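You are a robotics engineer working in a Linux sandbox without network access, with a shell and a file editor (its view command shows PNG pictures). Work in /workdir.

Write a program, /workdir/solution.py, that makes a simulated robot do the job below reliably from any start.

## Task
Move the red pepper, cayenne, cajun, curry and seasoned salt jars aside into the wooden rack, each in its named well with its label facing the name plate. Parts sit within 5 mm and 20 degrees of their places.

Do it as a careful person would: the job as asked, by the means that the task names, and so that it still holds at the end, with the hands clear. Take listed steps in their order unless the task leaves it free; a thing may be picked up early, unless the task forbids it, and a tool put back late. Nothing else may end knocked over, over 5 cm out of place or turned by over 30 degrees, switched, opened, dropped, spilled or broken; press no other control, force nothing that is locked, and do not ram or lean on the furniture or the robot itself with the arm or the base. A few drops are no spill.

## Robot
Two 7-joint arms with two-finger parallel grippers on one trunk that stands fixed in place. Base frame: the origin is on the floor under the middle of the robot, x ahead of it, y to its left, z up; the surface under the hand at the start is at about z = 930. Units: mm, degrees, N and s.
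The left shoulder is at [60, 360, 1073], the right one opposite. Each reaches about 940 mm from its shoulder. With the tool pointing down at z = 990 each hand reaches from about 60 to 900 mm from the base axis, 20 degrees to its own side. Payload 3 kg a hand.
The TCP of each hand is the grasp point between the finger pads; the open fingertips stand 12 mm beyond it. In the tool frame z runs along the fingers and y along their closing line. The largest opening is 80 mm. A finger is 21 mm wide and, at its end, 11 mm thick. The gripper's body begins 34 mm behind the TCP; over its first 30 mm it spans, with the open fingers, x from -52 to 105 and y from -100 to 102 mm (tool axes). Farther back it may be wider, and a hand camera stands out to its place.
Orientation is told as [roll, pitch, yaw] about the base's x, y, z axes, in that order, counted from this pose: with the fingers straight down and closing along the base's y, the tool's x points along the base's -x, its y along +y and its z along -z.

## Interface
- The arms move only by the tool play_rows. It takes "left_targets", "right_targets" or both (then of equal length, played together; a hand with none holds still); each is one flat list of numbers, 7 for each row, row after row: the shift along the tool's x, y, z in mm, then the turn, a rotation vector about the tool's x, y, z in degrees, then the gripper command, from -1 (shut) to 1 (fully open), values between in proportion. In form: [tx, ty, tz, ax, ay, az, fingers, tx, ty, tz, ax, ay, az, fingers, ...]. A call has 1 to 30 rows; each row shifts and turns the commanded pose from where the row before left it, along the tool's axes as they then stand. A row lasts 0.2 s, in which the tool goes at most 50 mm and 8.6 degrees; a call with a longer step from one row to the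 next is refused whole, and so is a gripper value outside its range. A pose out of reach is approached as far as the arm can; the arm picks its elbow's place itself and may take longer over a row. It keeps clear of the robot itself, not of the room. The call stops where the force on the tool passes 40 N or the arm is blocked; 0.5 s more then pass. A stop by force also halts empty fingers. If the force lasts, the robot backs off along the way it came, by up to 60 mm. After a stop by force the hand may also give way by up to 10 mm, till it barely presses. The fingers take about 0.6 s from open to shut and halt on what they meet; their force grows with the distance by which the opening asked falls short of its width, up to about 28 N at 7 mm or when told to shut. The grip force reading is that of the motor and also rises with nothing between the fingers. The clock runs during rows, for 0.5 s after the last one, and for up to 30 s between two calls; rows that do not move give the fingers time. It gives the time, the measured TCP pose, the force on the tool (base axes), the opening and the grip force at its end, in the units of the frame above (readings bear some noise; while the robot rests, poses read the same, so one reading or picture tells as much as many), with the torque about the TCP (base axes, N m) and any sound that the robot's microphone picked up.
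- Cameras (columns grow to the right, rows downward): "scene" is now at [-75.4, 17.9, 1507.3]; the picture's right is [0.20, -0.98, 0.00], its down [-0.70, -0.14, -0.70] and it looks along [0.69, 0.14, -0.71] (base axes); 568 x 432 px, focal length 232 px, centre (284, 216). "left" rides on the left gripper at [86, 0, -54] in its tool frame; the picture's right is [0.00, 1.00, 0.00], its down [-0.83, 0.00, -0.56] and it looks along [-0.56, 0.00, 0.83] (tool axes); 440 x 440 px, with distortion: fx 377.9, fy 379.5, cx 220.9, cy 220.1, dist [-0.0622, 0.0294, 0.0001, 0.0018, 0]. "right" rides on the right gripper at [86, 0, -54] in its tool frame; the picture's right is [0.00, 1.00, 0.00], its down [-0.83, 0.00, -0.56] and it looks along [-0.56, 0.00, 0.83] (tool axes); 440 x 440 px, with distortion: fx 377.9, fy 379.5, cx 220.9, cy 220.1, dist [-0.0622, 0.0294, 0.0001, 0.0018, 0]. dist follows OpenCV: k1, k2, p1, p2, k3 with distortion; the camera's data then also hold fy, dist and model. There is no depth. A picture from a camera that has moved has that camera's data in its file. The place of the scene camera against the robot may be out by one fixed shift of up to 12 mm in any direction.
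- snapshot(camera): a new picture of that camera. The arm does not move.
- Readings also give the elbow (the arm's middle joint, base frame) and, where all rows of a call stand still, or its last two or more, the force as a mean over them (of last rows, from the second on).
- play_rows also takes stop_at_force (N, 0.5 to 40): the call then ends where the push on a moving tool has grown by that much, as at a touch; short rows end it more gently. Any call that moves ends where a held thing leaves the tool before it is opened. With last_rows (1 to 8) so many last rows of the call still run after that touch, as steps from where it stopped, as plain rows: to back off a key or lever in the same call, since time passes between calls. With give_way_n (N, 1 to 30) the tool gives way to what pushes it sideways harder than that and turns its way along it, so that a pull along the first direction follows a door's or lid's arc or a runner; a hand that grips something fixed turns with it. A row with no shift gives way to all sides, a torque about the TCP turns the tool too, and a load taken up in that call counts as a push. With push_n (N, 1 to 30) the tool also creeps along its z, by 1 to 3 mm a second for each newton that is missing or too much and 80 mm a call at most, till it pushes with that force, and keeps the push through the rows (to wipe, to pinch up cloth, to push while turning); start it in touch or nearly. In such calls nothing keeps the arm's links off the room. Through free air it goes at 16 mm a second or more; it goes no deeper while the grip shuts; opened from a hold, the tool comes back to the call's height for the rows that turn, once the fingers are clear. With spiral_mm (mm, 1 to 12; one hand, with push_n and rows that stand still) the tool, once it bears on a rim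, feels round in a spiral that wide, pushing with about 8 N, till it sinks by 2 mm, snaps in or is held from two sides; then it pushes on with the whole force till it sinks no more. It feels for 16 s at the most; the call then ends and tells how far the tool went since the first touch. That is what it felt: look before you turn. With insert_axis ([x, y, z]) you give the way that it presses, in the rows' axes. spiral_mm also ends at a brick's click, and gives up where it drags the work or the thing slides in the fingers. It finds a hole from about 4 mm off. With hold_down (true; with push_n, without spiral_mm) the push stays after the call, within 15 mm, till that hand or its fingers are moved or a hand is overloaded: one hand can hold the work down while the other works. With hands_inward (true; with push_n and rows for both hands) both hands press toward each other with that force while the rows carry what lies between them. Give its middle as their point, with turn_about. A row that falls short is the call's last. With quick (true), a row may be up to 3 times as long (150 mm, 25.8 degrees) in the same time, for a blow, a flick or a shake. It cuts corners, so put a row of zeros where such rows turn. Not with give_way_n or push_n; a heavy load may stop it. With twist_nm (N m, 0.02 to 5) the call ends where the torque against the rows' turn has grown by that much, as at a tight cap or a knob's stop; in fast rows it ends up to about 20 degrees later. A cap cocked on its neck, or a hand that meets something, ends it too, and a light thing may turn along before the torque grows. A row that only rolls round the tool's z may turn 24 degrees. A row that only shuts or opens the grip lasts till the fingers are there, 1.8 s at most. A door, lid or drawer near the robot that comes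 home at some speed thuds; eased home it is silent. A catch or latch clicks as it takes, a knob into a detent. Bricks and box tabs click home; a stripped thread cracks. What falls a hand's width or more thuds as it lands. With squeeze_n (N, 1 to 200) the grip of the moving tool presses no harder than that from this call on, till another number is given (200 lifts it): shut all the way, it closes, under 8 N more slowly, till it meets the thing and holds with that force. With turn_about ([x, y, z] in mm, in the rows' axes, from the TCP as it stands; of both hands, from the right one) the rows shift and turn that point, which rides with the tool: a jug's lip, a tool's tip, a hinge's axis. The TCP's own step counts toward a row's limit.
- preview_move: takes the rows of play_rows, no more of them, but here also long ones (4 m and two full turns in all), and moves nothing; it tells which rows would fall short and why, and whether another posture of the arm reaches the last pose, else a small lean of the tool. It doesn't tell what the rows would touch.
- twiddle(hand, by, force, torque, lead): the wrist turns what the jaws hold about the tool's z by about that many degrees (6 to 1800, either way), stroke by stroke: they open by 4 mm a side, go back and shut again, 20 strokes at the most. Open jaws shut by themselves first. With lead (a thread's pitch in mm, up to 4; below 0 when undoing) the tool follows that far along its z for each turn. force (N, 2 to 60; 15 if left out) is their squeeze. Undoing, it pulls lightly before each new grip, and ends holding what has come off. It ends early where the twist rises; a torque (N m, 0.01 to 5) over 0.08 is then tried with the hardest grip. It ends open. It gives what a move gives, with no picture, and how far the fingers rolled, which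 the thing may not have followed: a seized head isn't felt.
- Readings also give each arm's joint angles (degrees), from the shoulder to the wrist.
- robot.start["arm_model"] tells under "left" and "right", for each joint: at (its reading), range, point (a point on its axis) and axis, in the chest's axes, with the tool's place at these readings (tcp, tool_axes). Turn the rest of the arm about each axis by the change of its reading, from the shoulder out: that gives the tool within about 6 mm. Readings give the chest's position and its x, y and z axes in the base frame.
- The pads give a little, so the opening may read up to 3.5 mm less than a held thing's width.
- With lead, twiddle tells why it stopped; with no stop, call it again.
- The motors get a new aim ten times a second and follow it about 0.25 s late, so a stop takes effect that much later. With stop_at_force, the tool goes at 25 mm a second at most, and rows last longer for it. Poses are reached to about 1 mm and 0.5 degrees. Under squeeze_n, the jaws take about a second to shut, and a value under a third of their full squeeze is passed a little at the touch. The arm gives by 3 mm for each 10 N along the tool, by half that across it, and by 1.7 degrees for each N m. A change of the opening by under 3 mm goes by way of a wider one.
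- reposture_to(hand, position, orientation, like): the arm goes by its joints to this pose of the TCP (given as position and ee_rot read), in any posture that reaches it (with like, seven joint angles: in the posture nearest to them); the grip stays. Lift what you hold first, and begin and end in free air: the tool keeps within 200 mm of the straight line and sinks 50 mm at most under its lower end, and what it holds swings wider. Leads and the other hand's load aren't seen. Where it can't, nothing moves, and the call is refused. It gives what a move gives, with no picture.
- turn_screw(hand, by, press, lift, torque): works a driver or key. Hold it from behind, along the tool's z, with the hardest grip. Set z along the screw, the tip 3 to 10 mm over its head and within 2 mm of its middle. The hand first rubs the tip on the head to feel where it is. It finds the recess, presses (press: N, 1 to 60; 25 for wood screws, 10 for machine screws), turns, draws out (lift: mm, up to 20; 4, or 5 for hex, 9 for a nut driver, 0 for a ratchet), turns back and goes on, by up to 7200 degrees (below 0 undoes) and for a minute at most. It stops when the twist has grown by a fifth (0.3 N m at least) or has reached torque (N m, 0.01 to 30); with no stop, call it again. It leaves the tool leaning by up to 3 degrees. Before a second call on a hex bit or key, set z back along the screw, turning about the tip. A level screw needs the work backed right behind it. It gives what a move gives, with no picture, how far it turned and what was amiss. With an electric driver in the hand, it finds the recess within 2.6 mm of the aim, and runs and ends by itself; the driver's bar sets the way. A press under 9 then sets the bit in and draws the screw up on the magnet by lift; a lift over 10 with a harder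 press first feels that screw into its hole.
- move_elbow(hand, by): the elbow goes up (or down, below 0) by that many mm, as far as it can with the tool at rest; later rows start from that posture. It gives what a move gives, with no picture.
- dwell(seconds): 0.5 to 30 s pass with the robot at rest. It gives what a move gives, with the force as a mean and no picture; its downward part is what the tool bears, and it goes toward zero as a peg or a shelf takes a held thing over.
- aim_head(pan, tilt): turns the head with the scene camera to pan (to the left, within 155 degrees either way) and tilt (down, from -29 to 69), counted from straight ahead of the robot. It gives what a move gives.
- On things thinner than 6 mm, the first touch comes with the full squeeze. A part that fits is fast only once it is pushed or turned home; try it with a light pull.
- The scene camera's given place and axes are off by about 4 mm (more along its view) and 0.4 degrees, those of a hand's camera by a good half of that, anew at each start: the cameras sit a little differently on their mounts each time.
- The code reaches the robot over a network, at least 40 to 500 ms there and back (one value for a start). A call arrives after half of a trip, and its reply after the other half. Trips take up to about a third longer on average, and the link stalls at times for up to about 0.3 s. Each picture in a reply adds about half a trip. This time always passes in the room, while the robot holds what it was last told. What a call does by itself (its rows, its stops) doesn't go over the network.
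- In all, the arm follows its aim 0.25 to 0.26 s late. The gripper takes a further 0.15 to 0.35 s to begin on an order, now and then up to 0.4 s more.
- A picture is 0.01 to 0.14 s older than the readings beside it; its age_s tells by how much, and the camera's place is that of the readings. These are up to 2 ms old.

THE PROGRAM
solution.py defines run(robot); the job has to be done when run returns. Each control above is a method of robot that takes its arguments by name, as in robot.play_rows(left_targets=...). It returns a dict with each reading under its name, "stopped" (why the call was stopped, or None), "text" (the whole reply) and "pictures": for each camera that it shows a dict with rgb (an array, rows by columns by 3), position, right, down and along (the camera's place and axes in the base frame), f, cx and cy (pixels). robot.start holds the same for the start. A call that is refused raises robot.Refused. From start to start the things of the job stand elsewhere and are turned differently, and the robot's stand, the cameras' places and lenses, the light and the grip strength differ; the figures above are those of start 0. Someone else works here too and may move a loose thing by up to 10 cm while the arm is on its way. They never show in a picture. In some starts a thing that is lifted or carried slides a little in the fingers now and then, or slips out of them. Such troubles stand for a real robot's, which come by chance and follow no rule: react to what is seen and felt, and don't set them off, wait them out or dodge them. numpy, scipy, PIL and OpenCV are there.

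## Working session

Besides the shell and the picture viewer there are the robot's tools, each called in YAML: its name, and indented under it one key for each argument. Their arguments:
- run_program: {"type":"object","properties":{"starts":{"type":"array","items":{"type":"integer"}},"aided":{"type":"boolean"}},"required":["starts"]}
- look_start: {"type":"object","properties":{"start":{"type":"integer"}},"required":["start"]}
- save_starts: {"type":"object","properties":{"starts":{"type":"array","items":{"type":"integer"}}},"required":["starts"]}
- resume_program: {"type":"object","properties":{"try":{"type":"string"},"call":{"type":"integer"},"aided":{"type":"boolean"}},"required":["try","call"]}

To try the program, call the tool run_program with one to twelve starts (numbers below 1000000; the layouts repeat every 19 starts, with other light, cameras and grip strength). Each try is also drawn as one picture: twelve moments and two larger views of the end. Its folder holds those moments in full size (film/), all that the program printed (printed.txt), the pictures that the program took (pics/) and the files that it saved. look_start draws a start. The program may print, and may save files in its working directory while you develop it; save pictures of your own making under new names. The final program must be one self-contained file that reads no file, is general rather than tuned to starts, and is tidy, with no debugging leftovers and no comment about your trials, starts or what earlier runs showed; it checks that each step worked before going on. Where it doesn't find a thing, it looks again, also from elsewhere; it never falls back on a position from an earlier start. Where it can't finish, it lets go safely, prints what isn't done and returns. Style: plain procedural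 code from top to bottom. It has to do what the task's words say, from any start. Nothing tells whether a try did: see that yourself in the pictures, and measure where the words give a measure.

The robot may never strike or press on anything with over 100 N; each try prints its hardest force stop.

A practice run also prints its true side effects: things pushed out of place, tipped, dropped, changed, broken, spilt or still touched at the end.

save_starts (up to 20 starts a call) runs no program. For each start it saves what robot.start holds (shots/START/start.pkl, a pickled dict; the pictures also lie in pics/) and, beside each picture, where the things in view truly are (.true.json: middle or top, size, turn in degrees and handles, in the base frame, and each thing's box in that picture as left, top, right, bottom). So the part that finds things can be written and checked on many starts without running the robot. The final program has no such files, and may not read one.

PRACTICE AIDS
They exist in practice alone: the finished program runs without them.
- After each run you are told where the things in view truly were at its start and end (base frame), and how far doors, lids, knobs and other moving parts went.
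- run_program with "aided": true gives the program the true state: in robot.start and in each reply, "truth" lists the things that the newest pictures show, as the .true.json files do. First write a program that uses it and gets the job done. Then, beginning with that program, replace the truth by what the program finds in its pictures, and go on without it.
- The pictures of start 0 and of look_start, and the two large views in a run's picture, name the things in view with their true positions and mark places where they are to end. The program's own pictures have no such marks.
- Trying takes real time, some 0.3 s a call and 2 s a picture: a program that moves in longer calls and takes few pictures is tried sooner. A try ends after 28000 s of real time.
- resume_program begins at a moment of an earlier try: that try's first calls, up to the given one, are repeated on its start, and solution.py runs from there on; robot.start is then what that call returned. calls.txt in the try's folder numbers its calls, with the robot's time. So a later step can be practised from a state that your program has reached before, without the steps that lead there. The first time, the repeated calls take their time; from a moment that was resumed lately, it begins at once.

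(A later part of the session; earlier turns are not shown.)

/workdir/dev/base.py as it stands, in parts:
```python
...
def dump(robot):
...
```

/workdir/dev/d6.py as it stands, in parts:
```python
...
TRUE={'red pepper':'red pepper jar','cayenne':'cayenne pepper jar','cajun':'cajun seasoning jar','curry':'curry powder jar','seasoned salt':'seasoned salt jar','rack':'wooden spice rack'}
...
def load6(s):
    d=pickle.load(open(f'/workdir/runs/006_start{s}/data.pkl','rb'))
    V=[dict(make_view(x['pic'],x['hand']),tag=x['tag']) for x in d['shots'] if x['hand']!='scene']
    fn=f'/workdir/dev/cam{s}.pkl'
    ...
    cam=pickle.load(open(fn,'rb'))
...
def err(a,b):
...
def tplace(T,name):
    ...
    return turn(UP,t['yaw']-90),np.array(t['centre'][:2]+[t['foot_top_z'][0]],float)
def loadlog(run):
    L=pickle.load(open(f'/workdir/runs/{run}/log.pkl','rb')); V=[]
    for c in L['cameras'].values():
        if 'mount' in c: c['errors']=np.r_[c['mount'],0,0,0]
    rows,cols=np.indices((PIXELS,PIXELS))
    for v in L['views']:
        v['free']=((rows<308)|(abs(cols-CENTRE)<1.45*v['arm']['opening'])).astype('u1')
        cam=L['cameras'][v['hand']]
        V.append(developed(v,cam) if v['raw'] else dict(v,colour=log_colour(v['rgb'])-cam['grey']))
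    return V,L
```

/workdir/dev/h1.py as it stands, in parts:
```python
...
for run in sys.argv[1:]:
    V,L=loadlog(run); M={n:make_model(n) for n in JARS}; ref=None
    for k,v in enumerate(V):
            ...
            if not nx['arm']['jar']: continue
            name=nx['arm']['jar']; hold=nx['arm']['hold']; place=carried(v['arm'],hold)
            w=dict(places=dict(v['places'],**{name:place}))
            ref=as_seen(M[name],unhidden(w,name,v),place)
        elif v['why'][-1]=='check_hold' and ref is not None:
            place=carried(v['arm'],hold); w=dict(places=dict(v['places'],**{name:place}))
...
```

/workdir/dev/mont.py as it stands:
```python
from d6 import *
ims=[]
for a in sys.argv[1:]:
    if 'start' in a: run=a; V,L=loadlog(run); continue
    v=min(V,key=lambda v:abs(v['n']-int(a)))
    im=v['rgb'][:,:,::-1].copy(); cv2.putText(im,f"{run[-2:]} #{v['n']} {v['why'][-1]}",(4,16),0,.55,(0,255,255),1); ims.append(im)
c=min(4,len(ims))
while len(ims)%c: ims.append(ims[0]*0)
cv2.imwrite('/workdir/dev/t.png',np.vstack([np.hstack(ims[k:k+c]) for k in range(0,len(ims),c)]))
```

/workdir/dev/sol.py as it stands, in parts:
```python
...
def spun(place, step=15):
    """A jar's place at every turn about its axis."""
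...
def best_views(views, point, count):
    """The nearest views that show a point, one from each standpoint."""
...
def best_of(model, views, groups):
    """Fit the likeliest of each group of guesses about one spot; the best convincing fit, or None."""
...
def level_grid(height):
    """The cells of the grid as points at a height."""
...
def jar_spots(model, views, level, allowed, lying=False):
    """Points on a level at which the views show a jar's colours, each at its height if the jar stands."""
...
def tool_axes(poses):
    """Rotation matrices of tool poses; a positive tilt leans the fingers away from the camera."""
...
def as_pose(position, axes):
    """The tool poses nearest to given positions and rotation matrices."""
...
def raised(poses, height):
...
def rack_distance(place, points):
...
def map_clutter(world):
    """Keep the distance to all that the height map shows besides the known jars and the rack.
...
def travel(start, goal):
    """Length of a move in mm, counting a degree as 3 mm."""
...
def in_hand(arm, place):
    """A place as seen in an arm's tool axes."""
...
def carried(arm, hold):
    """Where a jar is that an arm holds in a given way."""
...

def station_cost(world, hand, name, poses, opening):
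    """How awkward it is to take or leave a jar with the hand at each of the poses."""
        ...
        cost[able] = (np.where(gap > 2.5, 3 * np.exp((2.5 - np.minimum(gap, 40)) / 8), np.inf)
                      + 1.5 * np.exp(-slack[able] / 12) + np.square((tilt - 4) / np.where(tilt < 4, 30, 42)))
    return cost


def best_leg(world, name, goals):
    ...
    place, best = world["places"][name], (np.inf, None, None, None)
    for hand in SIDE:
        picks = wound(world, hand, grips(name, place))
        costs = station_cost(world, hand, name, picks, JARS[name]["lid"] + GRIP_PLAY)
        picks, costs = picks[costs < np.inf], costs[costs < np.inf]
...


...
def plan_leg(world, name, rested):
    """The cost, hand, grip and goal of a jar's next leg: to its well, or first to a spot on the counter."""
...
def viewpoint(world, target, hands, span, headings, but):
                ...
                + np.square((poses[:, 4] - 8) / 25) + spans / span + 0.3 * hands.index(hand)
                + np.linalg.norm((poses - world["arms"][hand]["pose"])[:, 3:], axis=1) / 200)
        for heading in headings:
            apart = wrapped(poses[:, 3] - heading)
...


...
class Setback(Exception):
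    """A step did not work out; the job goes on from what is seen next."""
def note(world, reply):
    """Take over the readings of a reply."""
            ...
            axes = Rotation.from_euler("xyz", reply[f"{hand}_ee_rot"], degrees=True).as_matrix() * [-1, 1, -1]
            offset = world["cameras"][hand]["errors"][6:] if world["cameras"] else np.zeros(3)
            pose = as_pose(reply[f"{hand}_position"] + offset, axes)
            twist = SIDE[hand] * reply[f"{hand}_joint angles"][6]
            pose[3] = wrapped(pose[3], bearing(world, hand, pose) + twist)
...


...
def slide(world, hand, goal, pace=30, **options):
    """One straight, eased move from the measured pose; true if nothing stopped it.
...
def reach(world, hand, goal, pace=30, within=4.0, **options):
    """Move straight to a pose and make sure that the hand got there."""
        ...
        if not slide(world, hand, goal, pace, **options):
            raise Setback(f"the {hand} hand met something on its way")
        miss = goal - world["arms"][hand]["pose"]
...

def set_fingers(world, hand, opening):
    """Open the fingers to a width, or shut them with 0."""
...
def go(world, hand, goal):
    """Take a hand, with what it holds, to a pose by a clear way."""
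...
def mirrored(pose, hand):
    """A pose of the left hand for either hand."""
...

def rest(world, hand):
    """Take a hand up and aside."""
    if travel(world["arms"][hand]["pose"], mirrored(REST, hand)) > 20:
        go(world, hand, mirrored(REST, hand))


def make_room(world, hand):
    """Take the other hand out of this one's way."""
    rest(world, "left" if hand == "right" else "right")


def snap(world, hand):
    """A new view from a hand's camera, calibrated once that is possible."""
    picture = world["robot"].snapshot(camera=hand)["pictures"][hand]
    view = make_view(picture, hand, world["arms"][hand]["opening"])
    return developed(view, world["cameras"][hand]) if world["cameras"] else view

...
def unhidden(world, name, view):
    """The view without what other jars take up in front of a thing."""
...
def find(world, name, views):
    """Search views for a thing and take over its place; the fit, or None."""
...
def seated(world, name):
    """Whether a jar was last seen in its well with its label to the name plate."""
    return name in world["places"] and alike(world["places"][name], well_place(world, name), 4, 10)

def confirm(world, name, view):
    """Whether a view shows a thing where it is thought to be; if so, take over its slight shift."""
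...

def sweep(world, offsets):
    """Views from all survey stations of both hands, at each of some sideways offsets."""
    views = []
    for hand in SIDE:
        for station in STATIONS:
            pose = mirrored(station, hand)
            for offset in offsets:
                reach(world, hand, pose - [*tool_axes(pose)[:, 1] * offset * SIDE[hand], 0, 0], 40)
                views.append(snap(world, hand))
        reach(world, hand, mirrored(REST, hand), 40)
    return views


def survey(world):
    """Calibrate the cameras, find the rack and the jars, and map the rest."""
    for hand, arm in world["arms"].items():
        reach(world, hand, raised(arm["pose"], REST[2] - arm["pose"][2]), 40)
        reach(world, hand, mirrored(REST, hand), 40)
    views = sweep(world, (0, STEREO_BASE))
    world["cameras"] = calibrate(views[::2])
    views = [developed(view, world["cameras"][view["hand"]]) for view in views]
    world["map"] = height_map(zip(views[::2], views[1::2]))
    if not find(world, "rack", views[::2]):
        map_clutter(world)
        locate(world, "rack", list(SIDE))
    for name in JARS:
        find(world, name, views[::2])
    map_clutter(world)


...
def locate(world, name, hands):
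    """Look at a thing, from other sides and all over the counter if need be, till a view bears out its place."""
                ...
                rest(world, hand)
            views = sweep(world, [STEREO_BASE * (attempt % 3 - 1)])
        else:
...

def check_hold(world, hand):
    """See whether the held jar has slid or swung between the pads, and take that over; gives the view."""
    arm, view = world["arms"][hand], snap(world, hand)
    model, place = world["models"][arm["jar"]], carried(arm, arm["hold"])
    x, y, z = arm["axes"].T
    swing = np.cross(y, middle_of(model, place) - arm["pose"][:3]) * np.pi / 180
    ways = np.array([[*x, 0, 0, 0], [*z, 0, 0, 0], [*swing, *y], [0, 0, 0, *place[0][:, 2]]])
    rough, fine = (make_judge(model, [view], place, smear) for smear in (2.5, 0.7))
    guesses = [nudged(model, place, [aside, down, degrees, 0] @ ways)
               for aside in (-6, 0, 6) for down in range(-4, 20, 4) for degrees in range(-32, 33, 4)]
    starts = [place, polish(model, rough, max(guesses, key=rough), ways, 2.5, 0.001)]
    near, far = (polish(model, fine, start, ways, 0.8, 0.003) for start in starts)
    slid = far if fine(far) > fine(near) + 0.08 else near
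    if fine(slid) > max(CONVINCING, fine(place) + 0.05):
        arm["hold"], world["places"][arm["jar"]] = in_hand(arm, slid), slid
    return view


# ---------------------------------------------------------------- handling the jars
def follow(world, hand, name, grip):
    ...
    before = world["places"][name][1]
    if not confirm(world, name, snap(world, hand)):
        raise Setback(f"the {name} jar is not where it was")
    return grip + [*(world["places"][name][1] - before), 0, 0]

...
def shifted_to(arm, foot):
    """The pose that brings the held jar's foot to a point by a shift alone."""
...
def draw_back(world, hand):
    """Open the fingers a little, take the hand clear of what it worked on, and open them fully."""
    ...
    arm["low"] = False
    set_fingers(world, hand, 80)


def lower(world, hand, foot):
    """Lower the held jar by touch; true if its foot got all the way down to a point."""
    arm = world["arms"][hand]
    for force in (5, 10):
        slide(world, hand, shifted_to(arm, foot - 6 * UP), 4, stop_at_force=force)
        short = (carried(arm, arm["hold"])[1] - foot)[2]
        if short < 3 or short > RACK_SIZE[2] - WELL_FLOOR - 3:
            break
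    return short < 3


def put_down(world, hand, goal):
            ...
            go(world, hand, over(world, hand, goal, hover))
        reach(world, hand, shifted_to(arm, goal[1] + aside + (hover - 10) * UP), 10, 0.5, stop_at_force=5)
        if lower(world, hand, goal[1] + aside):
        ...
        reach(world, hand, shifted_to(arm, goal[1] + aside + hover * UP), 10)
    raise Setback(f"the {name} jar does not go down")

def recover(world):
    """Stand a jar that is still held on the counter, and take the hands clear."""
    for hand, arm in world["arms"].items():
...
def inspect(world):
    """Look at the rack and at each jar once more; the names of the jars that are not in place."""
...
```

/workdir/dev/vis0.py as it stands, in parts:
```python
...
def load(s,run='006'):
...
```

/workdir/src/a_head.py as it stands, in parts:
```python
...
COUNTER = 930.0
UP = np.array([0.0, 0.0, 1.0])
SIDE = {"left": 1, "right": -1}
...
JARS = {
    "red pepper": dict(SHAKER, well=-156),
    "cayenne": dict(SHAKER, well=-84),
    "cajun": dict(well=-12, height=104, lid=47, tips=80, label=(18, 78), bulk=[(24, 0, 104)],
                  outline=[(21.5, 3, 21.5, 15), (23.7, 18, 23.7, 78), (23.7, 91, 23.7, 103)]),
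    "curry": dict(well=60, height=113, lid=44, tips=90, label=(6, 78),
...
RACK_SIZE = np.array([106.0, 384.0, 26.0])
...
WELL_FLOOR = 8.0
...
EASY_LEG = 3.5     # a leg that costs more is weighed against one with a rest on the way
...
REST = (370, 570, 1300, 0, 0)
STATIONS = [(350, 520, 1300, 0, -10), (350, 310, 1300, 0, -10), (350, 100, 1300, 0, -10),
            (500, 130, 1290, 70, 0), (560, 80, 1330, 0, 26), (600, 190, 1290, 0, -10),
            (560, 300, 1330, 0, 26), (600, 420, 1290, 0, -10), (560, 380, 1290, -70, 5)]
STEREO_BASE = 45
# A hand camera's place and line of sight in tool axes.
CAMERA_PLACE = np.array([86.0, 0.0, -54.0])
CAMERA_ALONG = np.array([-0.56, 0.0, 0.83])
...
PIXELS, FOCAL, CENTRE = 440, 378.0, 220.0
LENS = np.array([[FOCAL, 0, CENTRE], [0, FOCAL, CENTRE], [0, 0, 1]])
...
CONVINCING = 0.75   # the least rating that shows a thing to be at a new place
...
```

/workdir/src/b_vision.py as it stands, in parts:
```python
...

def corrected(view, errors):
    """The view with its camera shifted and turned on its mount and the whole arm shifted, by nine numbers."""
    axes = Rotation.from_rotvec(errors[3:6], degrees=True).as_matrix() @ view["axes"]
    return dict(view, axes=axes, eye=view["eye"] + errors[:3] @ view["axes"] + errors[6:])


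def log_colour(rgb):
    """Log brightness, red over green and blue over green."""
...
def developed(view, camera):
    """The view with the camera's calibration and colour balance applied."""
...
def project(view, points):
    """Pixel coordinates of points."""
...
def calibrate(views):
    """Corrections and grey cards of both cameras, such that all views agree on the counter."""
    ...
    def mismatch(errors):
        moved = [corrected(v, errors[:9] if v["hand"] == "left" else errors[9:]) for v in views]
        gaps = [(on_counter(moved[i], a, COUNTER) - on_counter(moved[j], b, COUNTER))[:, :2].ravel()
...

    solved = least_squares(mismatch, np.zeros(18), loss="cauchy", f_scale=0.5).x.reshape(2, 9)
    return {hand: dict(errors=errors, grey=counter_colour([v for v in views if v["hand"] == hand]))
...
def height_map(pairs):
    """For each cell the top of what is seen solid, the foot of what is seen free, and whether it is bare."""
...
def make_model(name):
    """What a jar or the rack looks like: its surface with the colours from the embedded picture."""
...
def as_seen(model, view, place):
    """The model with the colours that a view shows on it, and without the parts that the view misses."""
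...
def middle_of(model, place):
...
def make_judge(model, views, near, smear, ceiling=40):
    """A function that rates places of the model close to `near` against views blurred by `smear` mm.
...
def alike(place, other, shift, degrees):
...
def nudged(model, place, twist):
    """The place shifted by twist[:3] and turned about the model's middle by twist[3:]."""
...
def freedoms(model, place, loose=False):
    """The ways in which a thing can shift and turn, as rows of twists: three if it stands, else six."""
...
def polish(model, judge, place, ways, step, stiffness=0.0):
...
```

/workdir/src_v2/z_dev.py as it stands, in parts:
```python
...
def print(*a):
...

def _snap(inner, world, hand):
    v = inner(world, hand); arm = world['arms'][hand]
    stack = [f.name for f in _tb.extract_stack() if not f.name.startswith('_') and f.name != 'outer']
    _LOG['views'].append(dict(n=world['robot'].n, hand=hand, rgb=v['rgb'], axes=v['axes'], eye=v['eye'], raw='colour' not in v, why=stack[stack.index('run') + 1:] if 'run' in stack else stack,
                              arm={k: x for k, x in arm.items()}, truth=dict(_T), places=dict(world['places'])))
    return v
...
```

```bash
cd /workdir/dev && cat > h2.py <<'E'
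from d6 import *
for run in sys.argv[1:]:
    V,L=loadlog(run)
    for v in V:
        if v['why'][-1] in('pick_up','check_hold') and v['n']<260:
            a=v['arm']; 
            print(run[-2:],v['n'],v['hand'],v['why'][-1],(v['eye']-a['pose'][:3])@a['axes'],Rotation.from_matrix(v['axes']@a['axes']@np.array([[0,1,0],[-.829,0,-.559],[-.559,0,.829]]).T).as_rotvec(degrees=True),a['opening'])
E
python3 h2.py 010_start51 | head -18; python3 mont.py 010_start51 90 92 96 119 010_start50 118 120 122 131
```

```text
51 90 left pick_up [ 86.7    0.08 -54.48] [ 0.23 -0.03 -0.18] 47.9
51 92 left check_hold [ 86.92   0.06 -54.53] [ 0.2  -0.01 -0.18] 47.9
51 96 left check_hold [ 84.8    1.22 -53.77] [ 0.24  0.05 -0.07] 47.8
51 117 left pick_up [ 86.79   0.18 -54.47] [ 0.22 -0.04 -0.13] 47.1
51 119 left check_hold [ 86.56  -0.03 -54.42] [ 0.2  -0.03 -0.11] 47.1
51 122 left check_hold [ 84.88  -0.88 -53.78] [ 0.24  0.01 -0.11] 47.1
51 143 left pick_up [ 84.76  -0.49 -53.94] [ 0.2  -0.02 -0.06] 46.9
51 145 left check_hold [ 84.66  -0.99 -54.12] [ 0.19 -0.03 -0.08] 46.9
51 148 left check_hold [ 84.49  -0.63 -53.95] [ 0.2  -0.02 -0.11] 46.9
51 167 right pick_up [ 85.43  -0.03 -54.6 ] [ 0.27  0.12 -0.06] 43.1
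51 196 right pick_up [ 85.68  -1.79 -54.45] [ 0.37  0.23 -0.04] 43.0
51 198 right check_hold [ 85.76  -1.87 -54.65] [ 0.39  0.16 -0.01] 43.0
51 200 right check_hold [ 85.46  -1.34 -54.66] [ 0.35  0.21 -0.  ] 43.0
51 222 left pick_up [ 84.77  -0.56 -53.9 ] [ 0.2   0.03 -0.1 ] 43.7
51 224 left check_hold [ 84.66  -0.65 -53.9 ] [ 0.2   0.04 -0.08] 43.7
51 227 left check_hold [ 84.92  -0.45 -53.7 ] [ 0.25  0.   -0.14] 43.7
51 246 left pick_up [ 84.58  -0.32 -54.  ] [ 0.2  -0.02 -0.1 ] 36.4
51 248 left check_hold [ 84.4   -0.24 -54.6 ] [ 0.21  0.01 -0.09] 36.4
```

View /workdir/dev/t.png

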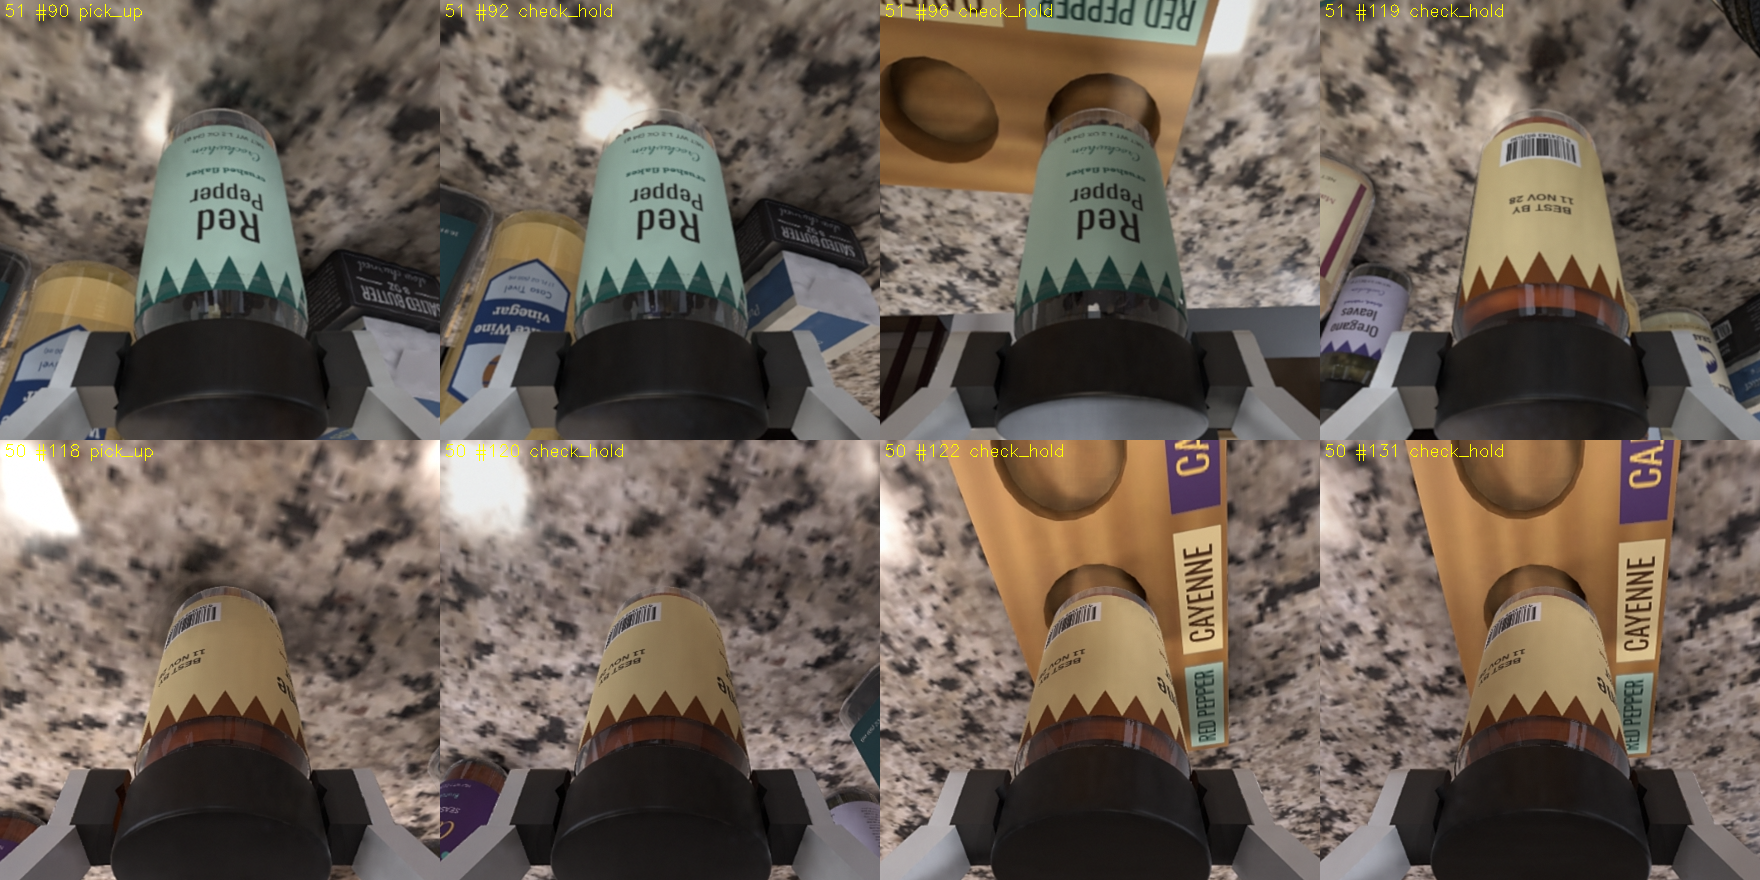

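```bash
cd /workdir/dev && cat > h3.py <<'E'
from d6 import *
for run in sys.argv[1:]:
    V,L=loadlog(run)
    for h in SIDE:
        A=[];b=[];e=L['cameras'][h]['errors']; he=[]
        for v in V:
            if v['hand']!=h or v['raw']: continue
            a=v['arm']; A.append(np.c_[a['axes'],np.eye(3)]); b.append(v['eye']-e[:3]@v['axes']-a['pose'][:3])
        if len(A)<8: continue
        A=np.vstack(A);b=np.concatenate(b); P=np.c_[np.eye(3),np.zeros((3,3))]*0.02
        x=np.linalg.lstsq(np.r_[A,P],np.r_[b,CAMERA_PLACE*.02],rcond=None)[0]
        print(run[-2:],h[0],'c',x[:3],'d',x[3:],'rms',np.std(A@x-b).round(2),'| mount',e[:3],'shift',e[6:],len(b)//3)
E
python3 h3.py 010_start50 010_start51 010_start52 010_start53 010_start55 010_start56 010_start59; cat ../start0/pics/000_left.json; python3 - <<'E'
import pickle
L=pickle.load(open('/workdir/runs/010_start51/log.pkl','rb'))
print([ (n,r['left_position']) for n,k,kw,r in L['calls'] if 88<n<100])
E
```

```text
50 l c [ 85.68  -0.02 -53.85] d [-1.23  0.2   1.02] rms 0.15 | mount [-0.27 -0.6   1.19] shift [ 1.17 -0.03  0.45] 35
50 r c [ 85.64  -0.04 -54.64] d [0.79 0.28 0.49] rms 0.14 | mount [-0.8  -0.61 -1.14] shift [-1.16  0.03 -0.51] 20
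51 l c [ 85.68  -0.02 -54.29] d [-1.08 -0.77  0.58] rms 0.17 | mount [ 0.41 -0.41  0.64] shift [ 0.67  0.69 -0.21] 50
51 r c [ 85.66   0.02 -54.79] d [0.42 0.88 0.34] rms 0.14 | mount [-0.77 -0.6   0.31] shift [-0.67 -0.69 -0.55] 15
52 l c [ 85.66   0.03 -54.7 ] d [ 0.49 -0.71  0.08] rms 0.13 | mount [-1.29  0.07  5.63] shift [-0.58  0.58  0.28] 33
52 r c [ 85.69  -0.02 -54.47] d [-0.54  0.32  0.51] rms 0.18 | mount [-1.67 -1.39  1.42] shift [ 0.58 -0.58  0.34] 19
53 l c [ 85.61  -0.06 -55.59] d [ 0.09 -0.9  -0.8 ] rms 0.17 | mount [ 0.01 -0.23  5.72] shift [-0.03  0.82  0.3 ] 37
53 r c [ 85.58  -0.05 -55.04] d [-0.31  0.55 -0.13] rms 0.16 | mount [-1.8  -0.05  0.61] shift [ 0.03 -0.82  0.05] 30
55 l c [ 85.56   0.02 -54.83] d [ 0.63  0.58 -0.06] rms 0.16 | mount [ 1.03 -0.14  1.37] shift [-0.32 -0.69 -0.25] 61
55 r c [ 85.59   0.08 -54.73] d [-0.22 -0.65  0.24] rms 0.19 | mount [-1.6  -0.39 -1.31] shift [ 0.32  0.69 -0.23] 23
56 l c [ 85.64  -0.03 -54.62] d [-0.79 -0.38  0.16] rms 0.17 | mount [-0.54 -0.95 -1.94] shift [ 0.41  0.59 -0.42] 162
56 r c [ 85.81  -0.05 -54.45] d [0.31 0.6  0.36] rms 0.16 | mount [ 4.15  2.95 -4.07] shift [-0.41 -0.59 -0.25] 63
59 l c [ 85.6   -0.   -54.64] d [0.8  1.16 0.27] rms 0.16 | mount [ 1.48 -3.06 -0.79] shift [-0.41 -0.93  0.05] 100
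59 r c [ 85.61   0.01 -54.6 ] d [-0.1  -1.04  0.56] rms 0.15 | mount [ 0.46  0.92 -1.12] shift [ 0.41  0.93 -0.54] 59
{"position": [339.2, 455.6, 1319.7], "right": [-0.0006, 1.0, 0.0], "down": [0.8265, 0.0005, 0.5629], "along": [0.5629, 0.0004, -0.8265], "f": 377.9, "cx": 220.9, "cy": 220.1, "fy": 379.5, "dist": [-0.0622, 0.0294, 0.0001, 0.0018, 0], "model": "radial", "age_s": 0.048}[(89, [762.9, 191.2, 1026.7]), (91, [762.1, 191.6, 1068.4]), (93, [653.2, 179.1, 1068.9]), (94, [544.1, 167.7, 1068.8]), (95, [544.4, 167.7, 1068.5]), (97, [545.2, 165.6, 1068.7]), (98, [544.7, 165.5, 1059.1]), (99, [544.9, 164.8, 1058.4])]
```

```bash
cd /workdir/dev && cat > h4.py <<'E'
from d6 import *
for run in sys.argv[1:]:
    V,L=loadlog(run)
    for h in SIDE:
        e=L['cameras'][h]['errors']; Rm=Rotation.from_rotvec(e[3:6],degrees=True).as_matrix()
        S=[(v['arm']['axes'],(Rm.T@v['axes']).T) for v in V if v['hand']==h and not v['raw']]
        C0=S[0][0].T@S[0][1]
        def f(x):
            Rb,Rc=Rotation.from_rotvec(x.reshape(2,3),degrees=True).as_matrix()
            return np.concatenate([Rotation.from_matrix((Rb@T@C0@Rc).T@C).as_rotvec(degrees=True) for T,C in S]+[x[:3]*.02])
        r=least_squares(f,np.zeros(6)); Rc=Rotation.from_rotvec(r.x[3:],degrees=True).as_matrix()
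        print(run[-2:],h[0],'Rb',r.x[:3],'rms',np.std(f(np.zeros(6))).round(3),'->',np.std(r.fun).round(3),'C',Rotation.from_matrix(C0@Rc).as_euler('zyx',degrees=True),'mount rot',e[3:6])
E
python3 h4.py 010_start50 010_start51 010_start52 010_start53 010_start55 010_start56 010_start59; python3 - <<'E'
import pickle,glob
d=pickle.load(open(glob.glob('/workdir/runs/006_start19/data.pkl')[0],'rb'))
print(d['shots'][0].keys(), [k for k in d['shots'][0]['pic']])
E
```

```text
50 l Rb [-0.02 -0.05 -0.17] rms 0.044 -> 0.027 C [ 89.83 -34.21  -0.12] mount rot [ 0.26 -0.08 -0.01]
50 r Rb [-0.02 -0.06 -0.06] rms 0.045 -> 0.025 C [ 89.94 -34.22  -0.04] mount rot [-0.   -0.08 -0.09]
51 l Rb [ 0.03  0.01 -0.02] rms 0.037 -> 0.029 C [ 90.01 -34.22   0.01] mount rot [-0.   -0.01 -0.08]
51 r Rb [ 0.05  0.01 -0.25] rms 0.042 -> 0.031 C [ 89.75 -34.21  -0.15] mount rot [0.08 0.16 0.  ]
52 l Rb [-0.04  0.   -0.05] rms 0.041 -> 0.029 C [ 90.04 -34.21   0.04] mount rot [ 0.08  0.04 -0.15]
52 r Rb [-0.03 -0.01 -0.11] rms 0.046 -> 0.031 C [ 89.95 -34.21  -0.03] mount rot [ 0.14 -0.31  0.13]
53 l Rb [-0.1   0.03  0.02] rms 0.095 -> 0.029 C [ 90.06 -34.23   0.04] mount rot [-0.13 -0.27 -0.34]
53 r Rb [-0.07  0.04  0.04] rms 0.053 -> 0.031 C [ 90.07 -34.2    0.05] mount rot [-0.17 -0.02  0.11]
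55 l Rb [-0.02 -0.08  0.03] rms 0.062 -> 0.032 C [ 90.05 -34.21   0.05] mount rot [ 0.11 -0.17  0.34]
55 r Rb [-0.02 -0.06  0.03] rms 0.046 -> 0.029 C [ 90.06 -34.21   0.04] mount rot [ 0.23 -0.1  -0.04]
56 l Rb [0.02 0.05 0.02] rms 0.046 -> 0.031 C [ 89.99 -34.21  -0.01] mount rot [-0.02  0.02  0.06]
56 r Rb [0.01 0.04 0.01] rms 0.036 -> 0.029 C [ 89.99 -34.22  -0.02] mount rot [ 0.01 -0.08  0.12]
59 l Rb [ 0.06  0.05 -0.03] rms 0.043 -> 0.03 C [ 90.  -34.2  -0. ] mount rot [ 0.08 -0.05  0.19]
59 r Rb [ 0.06  0.05 -0.02] rms 0.06 -> 0.029 C [ 90.02 -34.21   0.01] mount rot [-0.04 -0.    0.23]
dict_keys(['tag', 'hand', 'pic', 'truth', 'tool', 'opening']) ['position', 'right', 'down', 'along', 'f', 'cx', 'cy', 'fy', 'dist', 'model', 'age_s', 'rgb']
```

```bash
cd /workdir && cat > dev/ed.py <<'E'
H,V,P,R,J,Z=[f'/workdir/src/{n}.py' for n in ('a_head','b_vision','c_plan','d_robot','e_job','z_dev')]
def sub(f,a,b):
    s=open(f).read(); assert s.count(a)==1,(f,a,s.count(a)); open(f,'w').write(s.replace(a,b))
def func(f,name,new):
    """replace a top-level function"""
    import re
    s=open(f).read(); a=s.index(f'def {name}(') if s.startswith(f'def {name}(') else s.index(f'\ndef {name}(')+1
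    m=re.search(r'\n\n\n(?=\S)',s[a:]); b=a+m.start()+1 if m else len(s)
    new=new.strip('\n')
    open(f,'w').write(s[:a]+new+'\n'+s[b:] if new else s[:a]+s[b+2:])
E
python3 - <<'E'
import sys; sys.path.insert(0,'dev')
from ed import *
sub(H,'CAMERA_PLACE = np.array([86.0, 0.0, -54.0])','CAMERA_PLACE = np.array([85.6, 0.0, -54.5])')
func(V,'make_view','''
def make_view(picture, hand, arm):
    """Undistort a hand camera's picture; note where it was taken and what the fingers leave free."""
    lens = np.array([[picture["f"], 0, picture["cx"]], [0, picture["fy"], picture["cy"]], [0, 0, 1]])
    maps = cv2.initUndistortRectifyMap(lens, np.array(picture["dist"]), None, LENS,
                                       (PIXELS, PIXELS), cv2.CV_32FC1)
    rgb = cv2.remap(picture["rgb"], *maps, cv2.INTER_CUBIC, borderMode=cv2.BORDER_REPLICATE)
    axes = Rotation.from_matrix([picture["right"], picture["down"], picture["along"]]).as_matrix()
    rows, columns = np.indices((PIXELS, PIXELS))
    free = ((rows < 308) | (abs(columns - CENTRE) < 1.45 * arm["opening"])).astype(np.uint8)
    return dict(hand=hand, rgb=rgb, axes=axes, eye=arm["pose"][:3] + arm["axes"] @ CAMERA_PLACE, free=free)
''')
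func(V,'corrected','''
def corrected(view, errors):
    """The view with its camera shifted and turned on its mount, by six numbers."""
    axes = Rotation.from_rotvec(errors[3:], degrees=True).as_matrix() @ view["axes"]
    return dict(view, axes=axes, eye=view["eye"] + errors[:3] @ view["axes"])
''')
sub(V,'errors[:9] if v["hand"] == "left" else errors[9:]','errors[:6] if v["hand"] == "left" else errors[6:]')
sub(V,'np.zeros(18), loss="cauchy", f_scale=0.5).x.reshape(2, 9)','np.zeros(12), loss="cauchy", f_scale=0.5).x.reshape(2, 6)')
sub(R,'''            offset = world["cameras"][hand]["errors"][6:] if world["cameras"] else np.zeros(3)
            pose = as_pose(reply[f"{hand}_position"] + offset, axes)
''','''            pose = as_pose(np.array(reply[f"{hand}_position"], float), axes)
''')
sub(R,'''    picture = world["robot"].snapshot(camera=hand)["pictures"][hand]
    view = make_view(picture, hand, world["arms"][hand]["opening"])
''','''    picture = note(world, world["robot"].snapshot(camera=hand))["pictures"][hand]
    view = make_view(picture, hand, world["arms"][hand])
''')
# offline loader: old logs get rigid eyes and a new calibration
s=open('dev/d6.py').read()
s=s[:s.index('def loadlog')]+'''def loadlog(run):
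    L=pickle.load(open(f'/workdir/runs/{run}/log.pkl','rb')); V=[]
    rows,cols=np.indices((PIXELS,PIXELS))
    for v in L['views']: v['free']=((rows<308)|(abs(cols-CENTRE)<1.45*v['arm']['opening'])).astype('u1')
    if int(run[:3])<=10:
        for v in L['views']:
            c=L['cameras'][v['hand']]; e=np.r_[c['mount'],0,0,0] if 'mount' in c else c['errors']
            if not v['raw']:
                v['axes']=Rotation.from_rotvec(e[3:6],degrees=True).as_matrix().T@v['axes']; v['arm']['pose']=v['arm']['pose']-np.r_[e[6:],0,0]
            v['eye']=v['arm']['pose'][:3]+v['arm']['axes']@CAMERA_PLACE; v['first']=v['raw']; v['raw']=True
        fn=f'/workdir/runs/{run}/cam.pkl'
        if not os.path.exists(fn): pickle.dump(calibrate([v for v in L['views'] if v['first']][::2]),open(fn,'wb'))
        L['old']=L['cameras']; L['cameras']=pickle.load(open(fn,'rb'))
    for v in L['views']:
        cam=L['cameras'][v['hand']]
        V.append(developed(v,cam) if v['raw'] else dict(v,colour=log_colour(v['rgb'])-cam['grey']))
    return V,L
'''
open('dev/d6.py','w').write(s)
E
python3 dev/build.py; cat > dev/h5.py <<'E'
from d6 import *
M={n:make_model(n) for n in ['rack',*JARS]}
for run in sys.argv[1:]:
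    V,L=loadlog(run); E={'left':[],'right':[]}
    for v in V[36:110]:
        if v['why'][-1] in('follow','look','pick_up'):
            for n in ['rack',*JARS]:
                p=tplace(v['truth'],n)
                if p is None or v['truth'][TRUE[n]]['tilt']>1 or n=='curry': continue
                m=middle_of(M[n],p)
                if abs(project(v,m)-220).max()>90 or np.linalg.norm(m-v['eye'])>420: continue
                j=make_judge(M[n],[v],p,.7); q=polish(M[n],j,p,freedoms(M[n],p),1)
                if j(q)>1.1: E[v['hand']].append(err(q,p)[:2])
    print(run[-2:],*[f"{h[0]} {L['cameras'][h]['errors']} err {np.mean(E[h],0)} sd {np.std(E[h],0)} |" for h in SIDE if E[h]])
E
cd dev; export OMP_NUM_THREADS=1 OPENBLAS_NUM_THREADS=1; python3 h5.py 010_start50 010_start51 010_start52 010_start59 > a.txt & python3 h5.py 010_start53 010_start55 010_start56  > b.txt; wait; cat a.txt b.txt
```

```text
50 l [-0.01 -0.46  0.73  0.31 -0.05 -0.01] err [0.3  0.12] sd [0.57 0.34] | r [-0.96 -0.5  -1.36 -0.02 -0.09 -0.1 ] err [0.18 0.15] sd [0.55 0.22] |
51 l [ 0.11 -0.41  0.36  0.   -0.03 -0.08] err [0.15 0.13] sd [0.48 0.39] | r [-1.14 -0.68 -0.07  0.1   0.15  0.01] err [-0.47  0.4 ] sd [0. 0.] |
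52 l [-0.71  0.3   5.43  0.08  0.09 -0.16] err [-0.05 -0.45] sd [0.51 0.33] | r [-1.72 -1.01  1.03  0.14 -0.32  0.14] err [-0.37 -0.41] sd [0.59 0.27] |
59 l [ 1.35 -2.9  -1.13  0.07 -0.07  0.18] err [-0.36  0.91] sd [0.53 0.37] | r [ 0.83  1.36 -1.12 -0.08  0.03  0.24] err [-0.04  0.97] sd [0.2  0.17] |
53 l [-0.14 -0.36  5.57 -0.09 -0.28 -0.34] err [-0.16 -0.71] sd [0.43 0.63] | r [-1.79  0.48  0.09 -0.19 -0.02  0.13] err [ 0.01 -0.5 ] sd [0.49 0.55] |
55 l [ 1.2  -0.26  1.26  0.12 -0.15  0.34] err [ 0.36 -0.16] sd [0.62 0.63] | r [-1.16 -0.36 -1.81  0.23 -0.05 -0.03] err [0.31 0.22] sd [0.31 0.33] |
56 l [-0.32 -1.21 -1.9  -0.01  0.03  0.07] err [-0.2   0.27] sd [0.39 0.44] | r [ 4.06  2.93 -4.04  0.01 -0.06  0.12] err [0.07 0.07] sd [0.65 0.29] |
```

```bash
cd /workdir && python3 - <<'E'
import sys; sys.path.insert(0,'dev')
from ed import *
func(J,'check_hold','''
def check_hold(world, hand):
    """See whether the held jar has slid or swung since it was gripped, and take that over; gives the view."""
    arm = world["arms"][hand]
    view = unhidden(world, arm["jar"], snap(world, hand))
    model, place = arm["looks"], carried(arm, arm["hold"])
    x, y, z = arm["axes"].T
    swing = np.cross(y, middle_of(model, place) - arm["pose"][:3]) * np.pi / 180
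    ways = np.array([[*x, 0, 0, 0], [*z, 0, 0, 0], [*swing, *y], [0, 0, 0, *place[0][:, 2]]])
    rough, fine = (make_judge(model, [view], place, smear, np.inf) for smear in (2, 0.7))
    guesses = [nudged(model, place, [aside, down, degrees, 0] @ ways)
               for aside in range(-6, 7, 3) for down in range(-3, 19, 3) for degrees in range(-21, 22, 3)]
    starts = [place, polish(model, rough, max(guesses, key=rough), ways, 2, 0.001)]
    slid = max([polish(model, fine, start, ways, 0.8, 0.001) for start in starts], key=fine)
    if fine(slid) > max(CONVINCING, fine(place) + 0.15):
        arm["hold"], world["places"][arm["jar"]] = in_hand(arm, slid), slid
    return view
''')
sub(J,'''    confirm(world, name, snap(world, hand))
    arm["jar"], arm["hold"] = name, in_hand(arm, world["places"][name])
''','''    view = snap(world, hand)
    confirm(world, name, view)
    place = world["places"][name]
    arm.update(jar=name, hold=in_hand(arm, place),
               looks=as_seen(world["models"][name], unhidden(world, name, view), place))
''')
func(J,'lower','''
def lower(world, hand, foot):
    """Lower the held jar by touch; true if it came to stand with its foot about at a point."""
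    arm = world["arms"][hand]
    for depth, force in ((6, 5), (15, 10)):
        touched = not slide(world, hand, shifted_to(arm, foot - depth * UP), 4, stop_at_force=force)
        short = (carried(arm, arm["hold"])[1] - foot)[2]
        if touched and not 3 < short < RACK_SIZE[2] - WELL_FLOOR - 3:
            break
    return touched and short < 10
''')
sub(J,'(hover - 10) * UP), 10, 0.5, stop_at_force=5)','(hover - 10) * UP), 10, 1.2, stop_at_force=5)')
sub(J,'''    raise Setback(f"the {name} jar does not go down")''','''    world["shunned"].append(arm["pose"])
    raise Setback(f"the {name} jar does not go down")''')
sub(R,'''            raise Setback(f"the {hand} hand met something on its way")''','''            world["shunned"].append(goal)
            world["mapped"] = False
            raise Setback(f"the {hand} hand met something on its way")''')
sub(P,'''                      + 1.5 * np.exp(-slack[able] / 12) + np.square((tilt - 4) / np.where(tilt < 4, 30, 42)))
    return cost
''','''                      + 1.5 * np.exp(-slack[able] / 12) + np.square((tilt - 4) / np.where(tilt < 4, 30, 42)))
    return cost + ill_repute(world, poses)
''')
sub(P,'''def station_cost(''','''def ill_repute(world, poses):
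    """An extra cost for poses like those at which a hand has met something."""
    return sum(4 * np.exp(-np.square((poses - pose) / [50, 50, 80, 40, 30]).sum(1)) for pose in world["shunned"])


def station_cost(''')
sub(P,'''                + np.linalg.norm((poses - world["arms"][hand]["pose"])[:, 3:], axis=1) / 200)''',
'''                + np.linalg.norm((poses - world["arms"][hand]["pose"])[:, 3:], axis=1) / 200
                + ill_repute(world, poses))''')
func(J,'sweep','''
def sweep(world, offsets):
    """Views from all survey stations of both hands, at each of some sideways offsets."""
    views = []
    for hand in SIDE:
        rest(world, hand)
    for hand in SIDE:
        for station in STATIONS:
            pose = mirrored(station, hand)
            for offset in offsets:
                reach(world, hand, pose - [*tool_axes(pose)[:, 1] * offset * SIDE[hand], 0, 0], 40)
                views.append(snap(world, hand))
        reach(world, hand, mirrored(REST, hand), 40)
    return views
''')
func(J,'survey','''
def survey(world):
    """Calibrate the cameras if that is still to do, find the rack and the jars, and map the rest."""
    views = sweep(world, (0, STEREO_BASE))
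    if not world["cameras"]:
        world["cameras"] = calibrate(views[::2])
        views = [developed(view, world["cameras"][view["hand"]]) for view in views]
    world["map"] = height_map(zip(views[::2], views[1::2]))
    if not find(world, "rack", views[::2]):
        map_clutter(world)
        locate(world, "rack", list(SIDE))
    for name in JARS:
        find(world, name, views[::2])
    map_clutter(world)
    world["mapped"] = True
''')
sub(J,'''            for hand in SIDE:
                rest(world, hand)
            views = sweep(world, [STEREO''','''            views = sweep(world, [STEREO''')
sub(J,'''    """Stand a jar that is still held on the counter, and take the hands clear."""''','''    """Stand a jar that is still held on the counter, take the hands clear, and survey if need be."""''')
sub(J,'''            set_fingers(world, hand, 80)


def move_jar''','''            set_fingers(world, hand, 80)
    if not world["mapped"]:
        survey(world)


def move_jar''')
func(J,'run','''
def withdraw(world, hand):
    """Set down what a hand still holds, right where it is, and take the hand up and aside."""
    arm = world["arms"][hand]
    if arm["jar"]:
        lower(world, hand, np.array([*world["places"][arm["jar"]][1][:2], COUNTER]))
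    if arm["low"]:
        draw_back(world, hand)
    rest(world, hand)


def run(robot):
    world = dict(robot=robot, cameras=None, mapped=False, clutter=None, places={}, shunned=[],
                 models={name: make_model(name) for name in ("rack", *JARS)},
                 arms={hand: dict(grip=1.0, jar=None, low=False) for hand in SIDE},
                 shoulder={hand: np.add(robot.start["chest position"], robot.start["arm_model"][hand]["point"][0])
                           for hand in SIDE})
    note(world, robot.start)
    undone = list(JARS)
    for _ in range(4):
        try:
            recover(world)
            for limit, name in itertools.product((EASY_LEG, np.inf), undone):
                if not seated(world, name):
                    move_jar(world, name, limit)
            undone = inspect(world)
        except (Setback, robot.Refused) as trouble:
            print(trouble)
        if not undone:
            break
    for hand in SIDE:
        try:
            withdraw(world, hand)
        except (Setback, robot.Refused) as trouble:
            print(trouble)
    print("Not known to be in place: " + ", ".join(undone) if undone else "All five jars are in their wells.")
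''')
func(R,'rest','''
def rest(world, hand):
    """Take a hand up and aside; straight up first as long as there is no map."""
    pose, goal = world["arms"][hand]["pose"], mirrored(REST, hand)
    if world["clutter"] is None:
        reach(world, hand, raised(pose, goal[2] - pose[2]), 40)
        reach(world, hand, goal, 40)
    elif travel(pose, goal) > 20:
        go(world, hand, goal)
''')
sub(J,'''    return name in world["places"] and alike(''','''    return {name, "rack"} <= world["places"].keys() and alike(''')
sub(Z,"def _snap(inner, world, hand):","def _snap(inner, world, hand):\n    _W['w'] = world")
sub(Z,"arm={k: x for k, x in arm.items()}","arm={k: x for k, x in arm.items() if k != 'looks'}")
E
python3 dev/build.py; cd dev; cat f7.py; python3 - <<'E'
s=open('h1.py').read()
s=s.replace("    V,L=loadlog(run); M","    cnt=0; V,L=loadlog(run); M").replace("            ref=as_seen","            cnt=0; ref=as_seen").replace("and ref is not None:","and ref is not None and cnt<2:\n            cnt+=1")
s=s[:s.index("            print(")]+"            if max(r1,r2)-r0>0.07 or abs(err(b,place)[:2]).max()>1.5 or max(q1,q2)-q0<.15: print(run[-2:],v['n'],name[:5],f'{r0:.2f} +{r1-r0:.2f} +{r2-r0:.2f}',err(near,place)[:3].round(1),'| slid',err(wrong,place)[:3].round(0),f'{q0:.2f} -> {max(q1,q2):.2f}',err(b,place)[:3].round(1))\n"
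s=s.replace("hold=nx['arm']['hold']; place=carried(v['arm'],hold)","hold=nx['arm']['hold']; place=carried(v['arm'],hold)")
open('h1.py','w').write(s)
E
export OMP_NUM_THREADS=1 OPENBLAS_NUM_THREADS=1; python3 h1.py 010_start50 010_start51 010_start52 010_start55 > a.txt & python3 h1.py 010_start56 010_start53 010_start59 > b.txt; wait; cat a.txt b.txt | head -50
```

```text
from d6 import *
cv2.setNumThreads(1)
M={n:make_model(n) for n in TRUE}
for run in sys.argv[1:]:
    V,L=loadlog(run); S=[v for v in V if v['raw']]; T={n:tplace(S[-1]['truth'],n) for n in TRUE}; S=S[::2]
    W=dict(models=M,places={})
    for n in ('rack',*JARS):
        t=time.time(); f=find(W,n,S); print(run[-2:],n,f'{time.time()-t:.0f}s',None if f is None else (f"{f['rating']:.2f} {f['lead']:.2f}",err(f['place'],T[n])),flush=True)
50 97 red p 1.56 +0.02 +0.02 [ 0.6 -1.2  0.3] | slid [-3.  7.  3.] 0.59 -> 1.58 [ 0.7 -1.6  0.7]
52 117 cayen 1.69 +0.00 +0.00 [ 0.3  0.  -0.3] | slid [ 0. -0.  1.] 1.61 -> 1.69 [ 0.3  0.  -0.1]
52 169 curry 1.03 +0.04 +0.05 [-0.9 -3.5  0.3] | slid [-2. -9. 11.] 0.68 -> 1.09 [-1.  -3.8 -2.2]
56 373 curry 0.99 +0.01 +0.01 [ 1.1 -0.1 -0.6] | slid [-1.  0.  4.] 0.93 -> 1.01 [ 5.2 -0.4 -0.6]
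56 802 curry 1.24 +0.02 +0.02 [-0.5  3.   1.5] | slid [-1.  6.  9.] 0.88 -> 1.29 [ 0.5 -3.8 12.4]
53 186 cayen 1.75 +0.00 +-0.01 [ 0.  -0.5  0.1] | slid [  0. -11.  10.] 0.48 -> 1.73 [ 0.  -4.4  3.3]
53 236 curry 1.75 +0.00 +0.00 [ 0.  -0.1  0.3] | slid [ 0. -0.  1.] 1.70 -> 1.75 [ 0.  -0.1  0.3]
59 166 curry 1.32 +0.01 +0.00 [0.2 0.2 0.4] | slid [3. 3. 6.] 1.23 -> 1.32 [3.6 4.2 4.5]
```

```bash
cd /workdir/dev && cat > h6.py <<'E'
from d6 import *
cv2.setNumThreads(1)
for run in sys.argv[1:]:
    V,L=loadlog(run); S=V[:36]
    fn=f'/workdir/runs/{run}/map.pkl'
    if not os.path.exists(fn): pickle.dump(height_map(zip(S[::2],S[1::2])),open(fn,'wb'))
    W=dict(map=pickle.load(open(fn,'rb')),places={n:tplace(S[-1]['truth'],n) for n in TRUE},shunned=[],shoulder={k:np.array([60,360*v,1073.]) for k,v in SIDE.items()})
    map_clutter(W); out=[]
    for limit in (EASY_LEG,np.inf):
        for n in JARS:
            rested=False
            while not seated(W,n):
                c,h,g,goal=plan_leg(W,n,rested)
                if not c<limit: out.append(f'({n[:4]} {c:.1f})'); break
                out.append(f"{n[:4]} {c:.1f}{h[0]}{g[4]:.0f}"+('*' if goal[1][2]<931 else '')); W['places'][n]=goal; rested=True
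    print(run[-2:],int(run.split('start')[1])%19,*out,flush=True)
E
export OMP_NUM_THREADS=1 OPENBLAS_NUM_THREADS=1; (python3 h6.py 009_start4{2,3,4,5,6,7,8,9} > a.txt 2>&1 & python3 h6.py 010_start5{0,1,2,3,4,5,6,9} > b.txt 2>&1; wait); cat a.txt b.txt
```

```text
42 4 red  0.6l0 caye 0.7l0 caju 1.3l0 curr 0.8r0* curr 0.8l0 seas 1.0r0* seas 1.1l12
43 5 red  0.8l0 caye 1.0l0 caju 0.6l0 curr 2.5l12 seas 1.0r12
44 6 red  1.3l12 caye 1.3l12* caye 1.1l0 caju 1.5l0 curr 1.1l0 seas 1.4l-15
45 7 red  0.5l0 caye 0.6r0 caju 0.7l0 curr 2.6r12 seas 3.3r0
46 8 red  0.8l0 caye 0.8l0 caju 3.5r0 curr 1.2r0 seas 1.4l24
47 9 red  0.7l0 caye 2.8l12 caju 0.7l12 curr 2.3l24 seas 1.3l12
48 10 red  0.5r0 caye 0.7l0 caju 1.8l12 curr 3.5r36 seas 1.2l12
49 11 red  0.5l0 caye 0.8r12 caju 3.0r12 curr 1.1r0 seas 1.7l-15
50 12 red  0.5l0 caye 1.1l0 caju 0.8l0 curr 1.4r0 seas 2.3r12
51 13 red  1.0l12 caye 1.0l12 caju 0.6l12 curr 0.6r0* curr 0.6l0 seas 3.3l0
52 14 red  1.6l12 caye 0.8l12 caju 1.1r12 curr 0.5r0 seas 1.3l-15
53 15 red  1.0l0 caye 0.9l0 caju 2.1r12 curr 1.2r0 seas 2.5l24
54 16 red  2.4l24 caye 0.6l0 caju 1.1r12* caju 0.6r12 curr 0.7r0 seas 0.8r12
55 17 red  0.5r0 caye 1.6l12 caju 1.2l12 curr 2.8l24 seas 0.7r0* seas 1.1l12
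56 18 red  1.5l12 caye 0.7l0 caju 1.3l0 curr 0.7r0* curr 1.0l0 seas 1.3r12
59 2 (red  inf) caye 0.6l0 caju 0.8l12 curr 2.9l24 seas 1.4l12 (red  inf)
```

```bash
cd /workdir/dev && export OMP_NUM_THREADS=1 OPENBLAS_NUM_THREADS=1 && cat > h7.py <<'E'
from d6 import *
import sol
M={n:make_model(n) for n in TRUE}
run,n=sys.argv[1:3]
V,L=loadlog(run); S=V[:36:2]; T={k:tplace(S[-1]['truth'],k) for k in TRUE}
W=dict(models=M,places={k:T[k] for k in list(TRUE)[:list(TRUE).index(n)]+['rack']})
S=[unhidden(W,n,v) for v in S]; m=M[n]; print('true',T[n][1])
on=rack_distance(T['rack'],level_grid(956))<15
print(jar_spots(m,S,COUNTER,~on))
near=best_views(S,middle_of(m,T[n]),3)
for sm in (4,2.5,.7): print(sm,make_judge(m,near,T[n],sm)(T[n]),[round(make_judge(m,[v],T[n],sm)(T[n]),2) for v in near])
print(best_of(m,S,[spun(T[n])]))
ims=[]
for v in best_views(S,middle_of(m,T[n]),6):
    c=project(v,middle_of(m,T[n])).astype(int); im=cv2.copyMakeBorder(v['rgb'][...,::-1]*np.where(v['free'],1,.5)[...,None],80,80,80,80,0)
    ims.append(cv2.resize(im[c[1]:c[1]+160,c[0]:c[0]+160],None,fx=2,fy=2))
cv2.imwrite('t.png',np.hstack(ims))
E
python3 h7.py 010_start55 curry
```

```text
true [760. -57. 930.]
[array([765., -55., 930.]), array([ 875., -280.,  930.]), array([ 825., -230.,  930.]), array([1040.,   95.,  930.])]
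4 0.8383804564694208 [np.float64(0.86), np.float64(0.29), np.float64(1.27)]
2.5 0.7781903916363521 [np.float64(0.74), np.float64(0.24), np.float64(1.26)]
0.7 0.696443726836785 [np.float64(0.59), np.float64(0.26), np.float64(1.16)]
None[ WARN:0@8.366] global loadsave.cpp:1063 imwrite_ Unsupported depth image for selected encoder is fallbacked to CV_8U.
```

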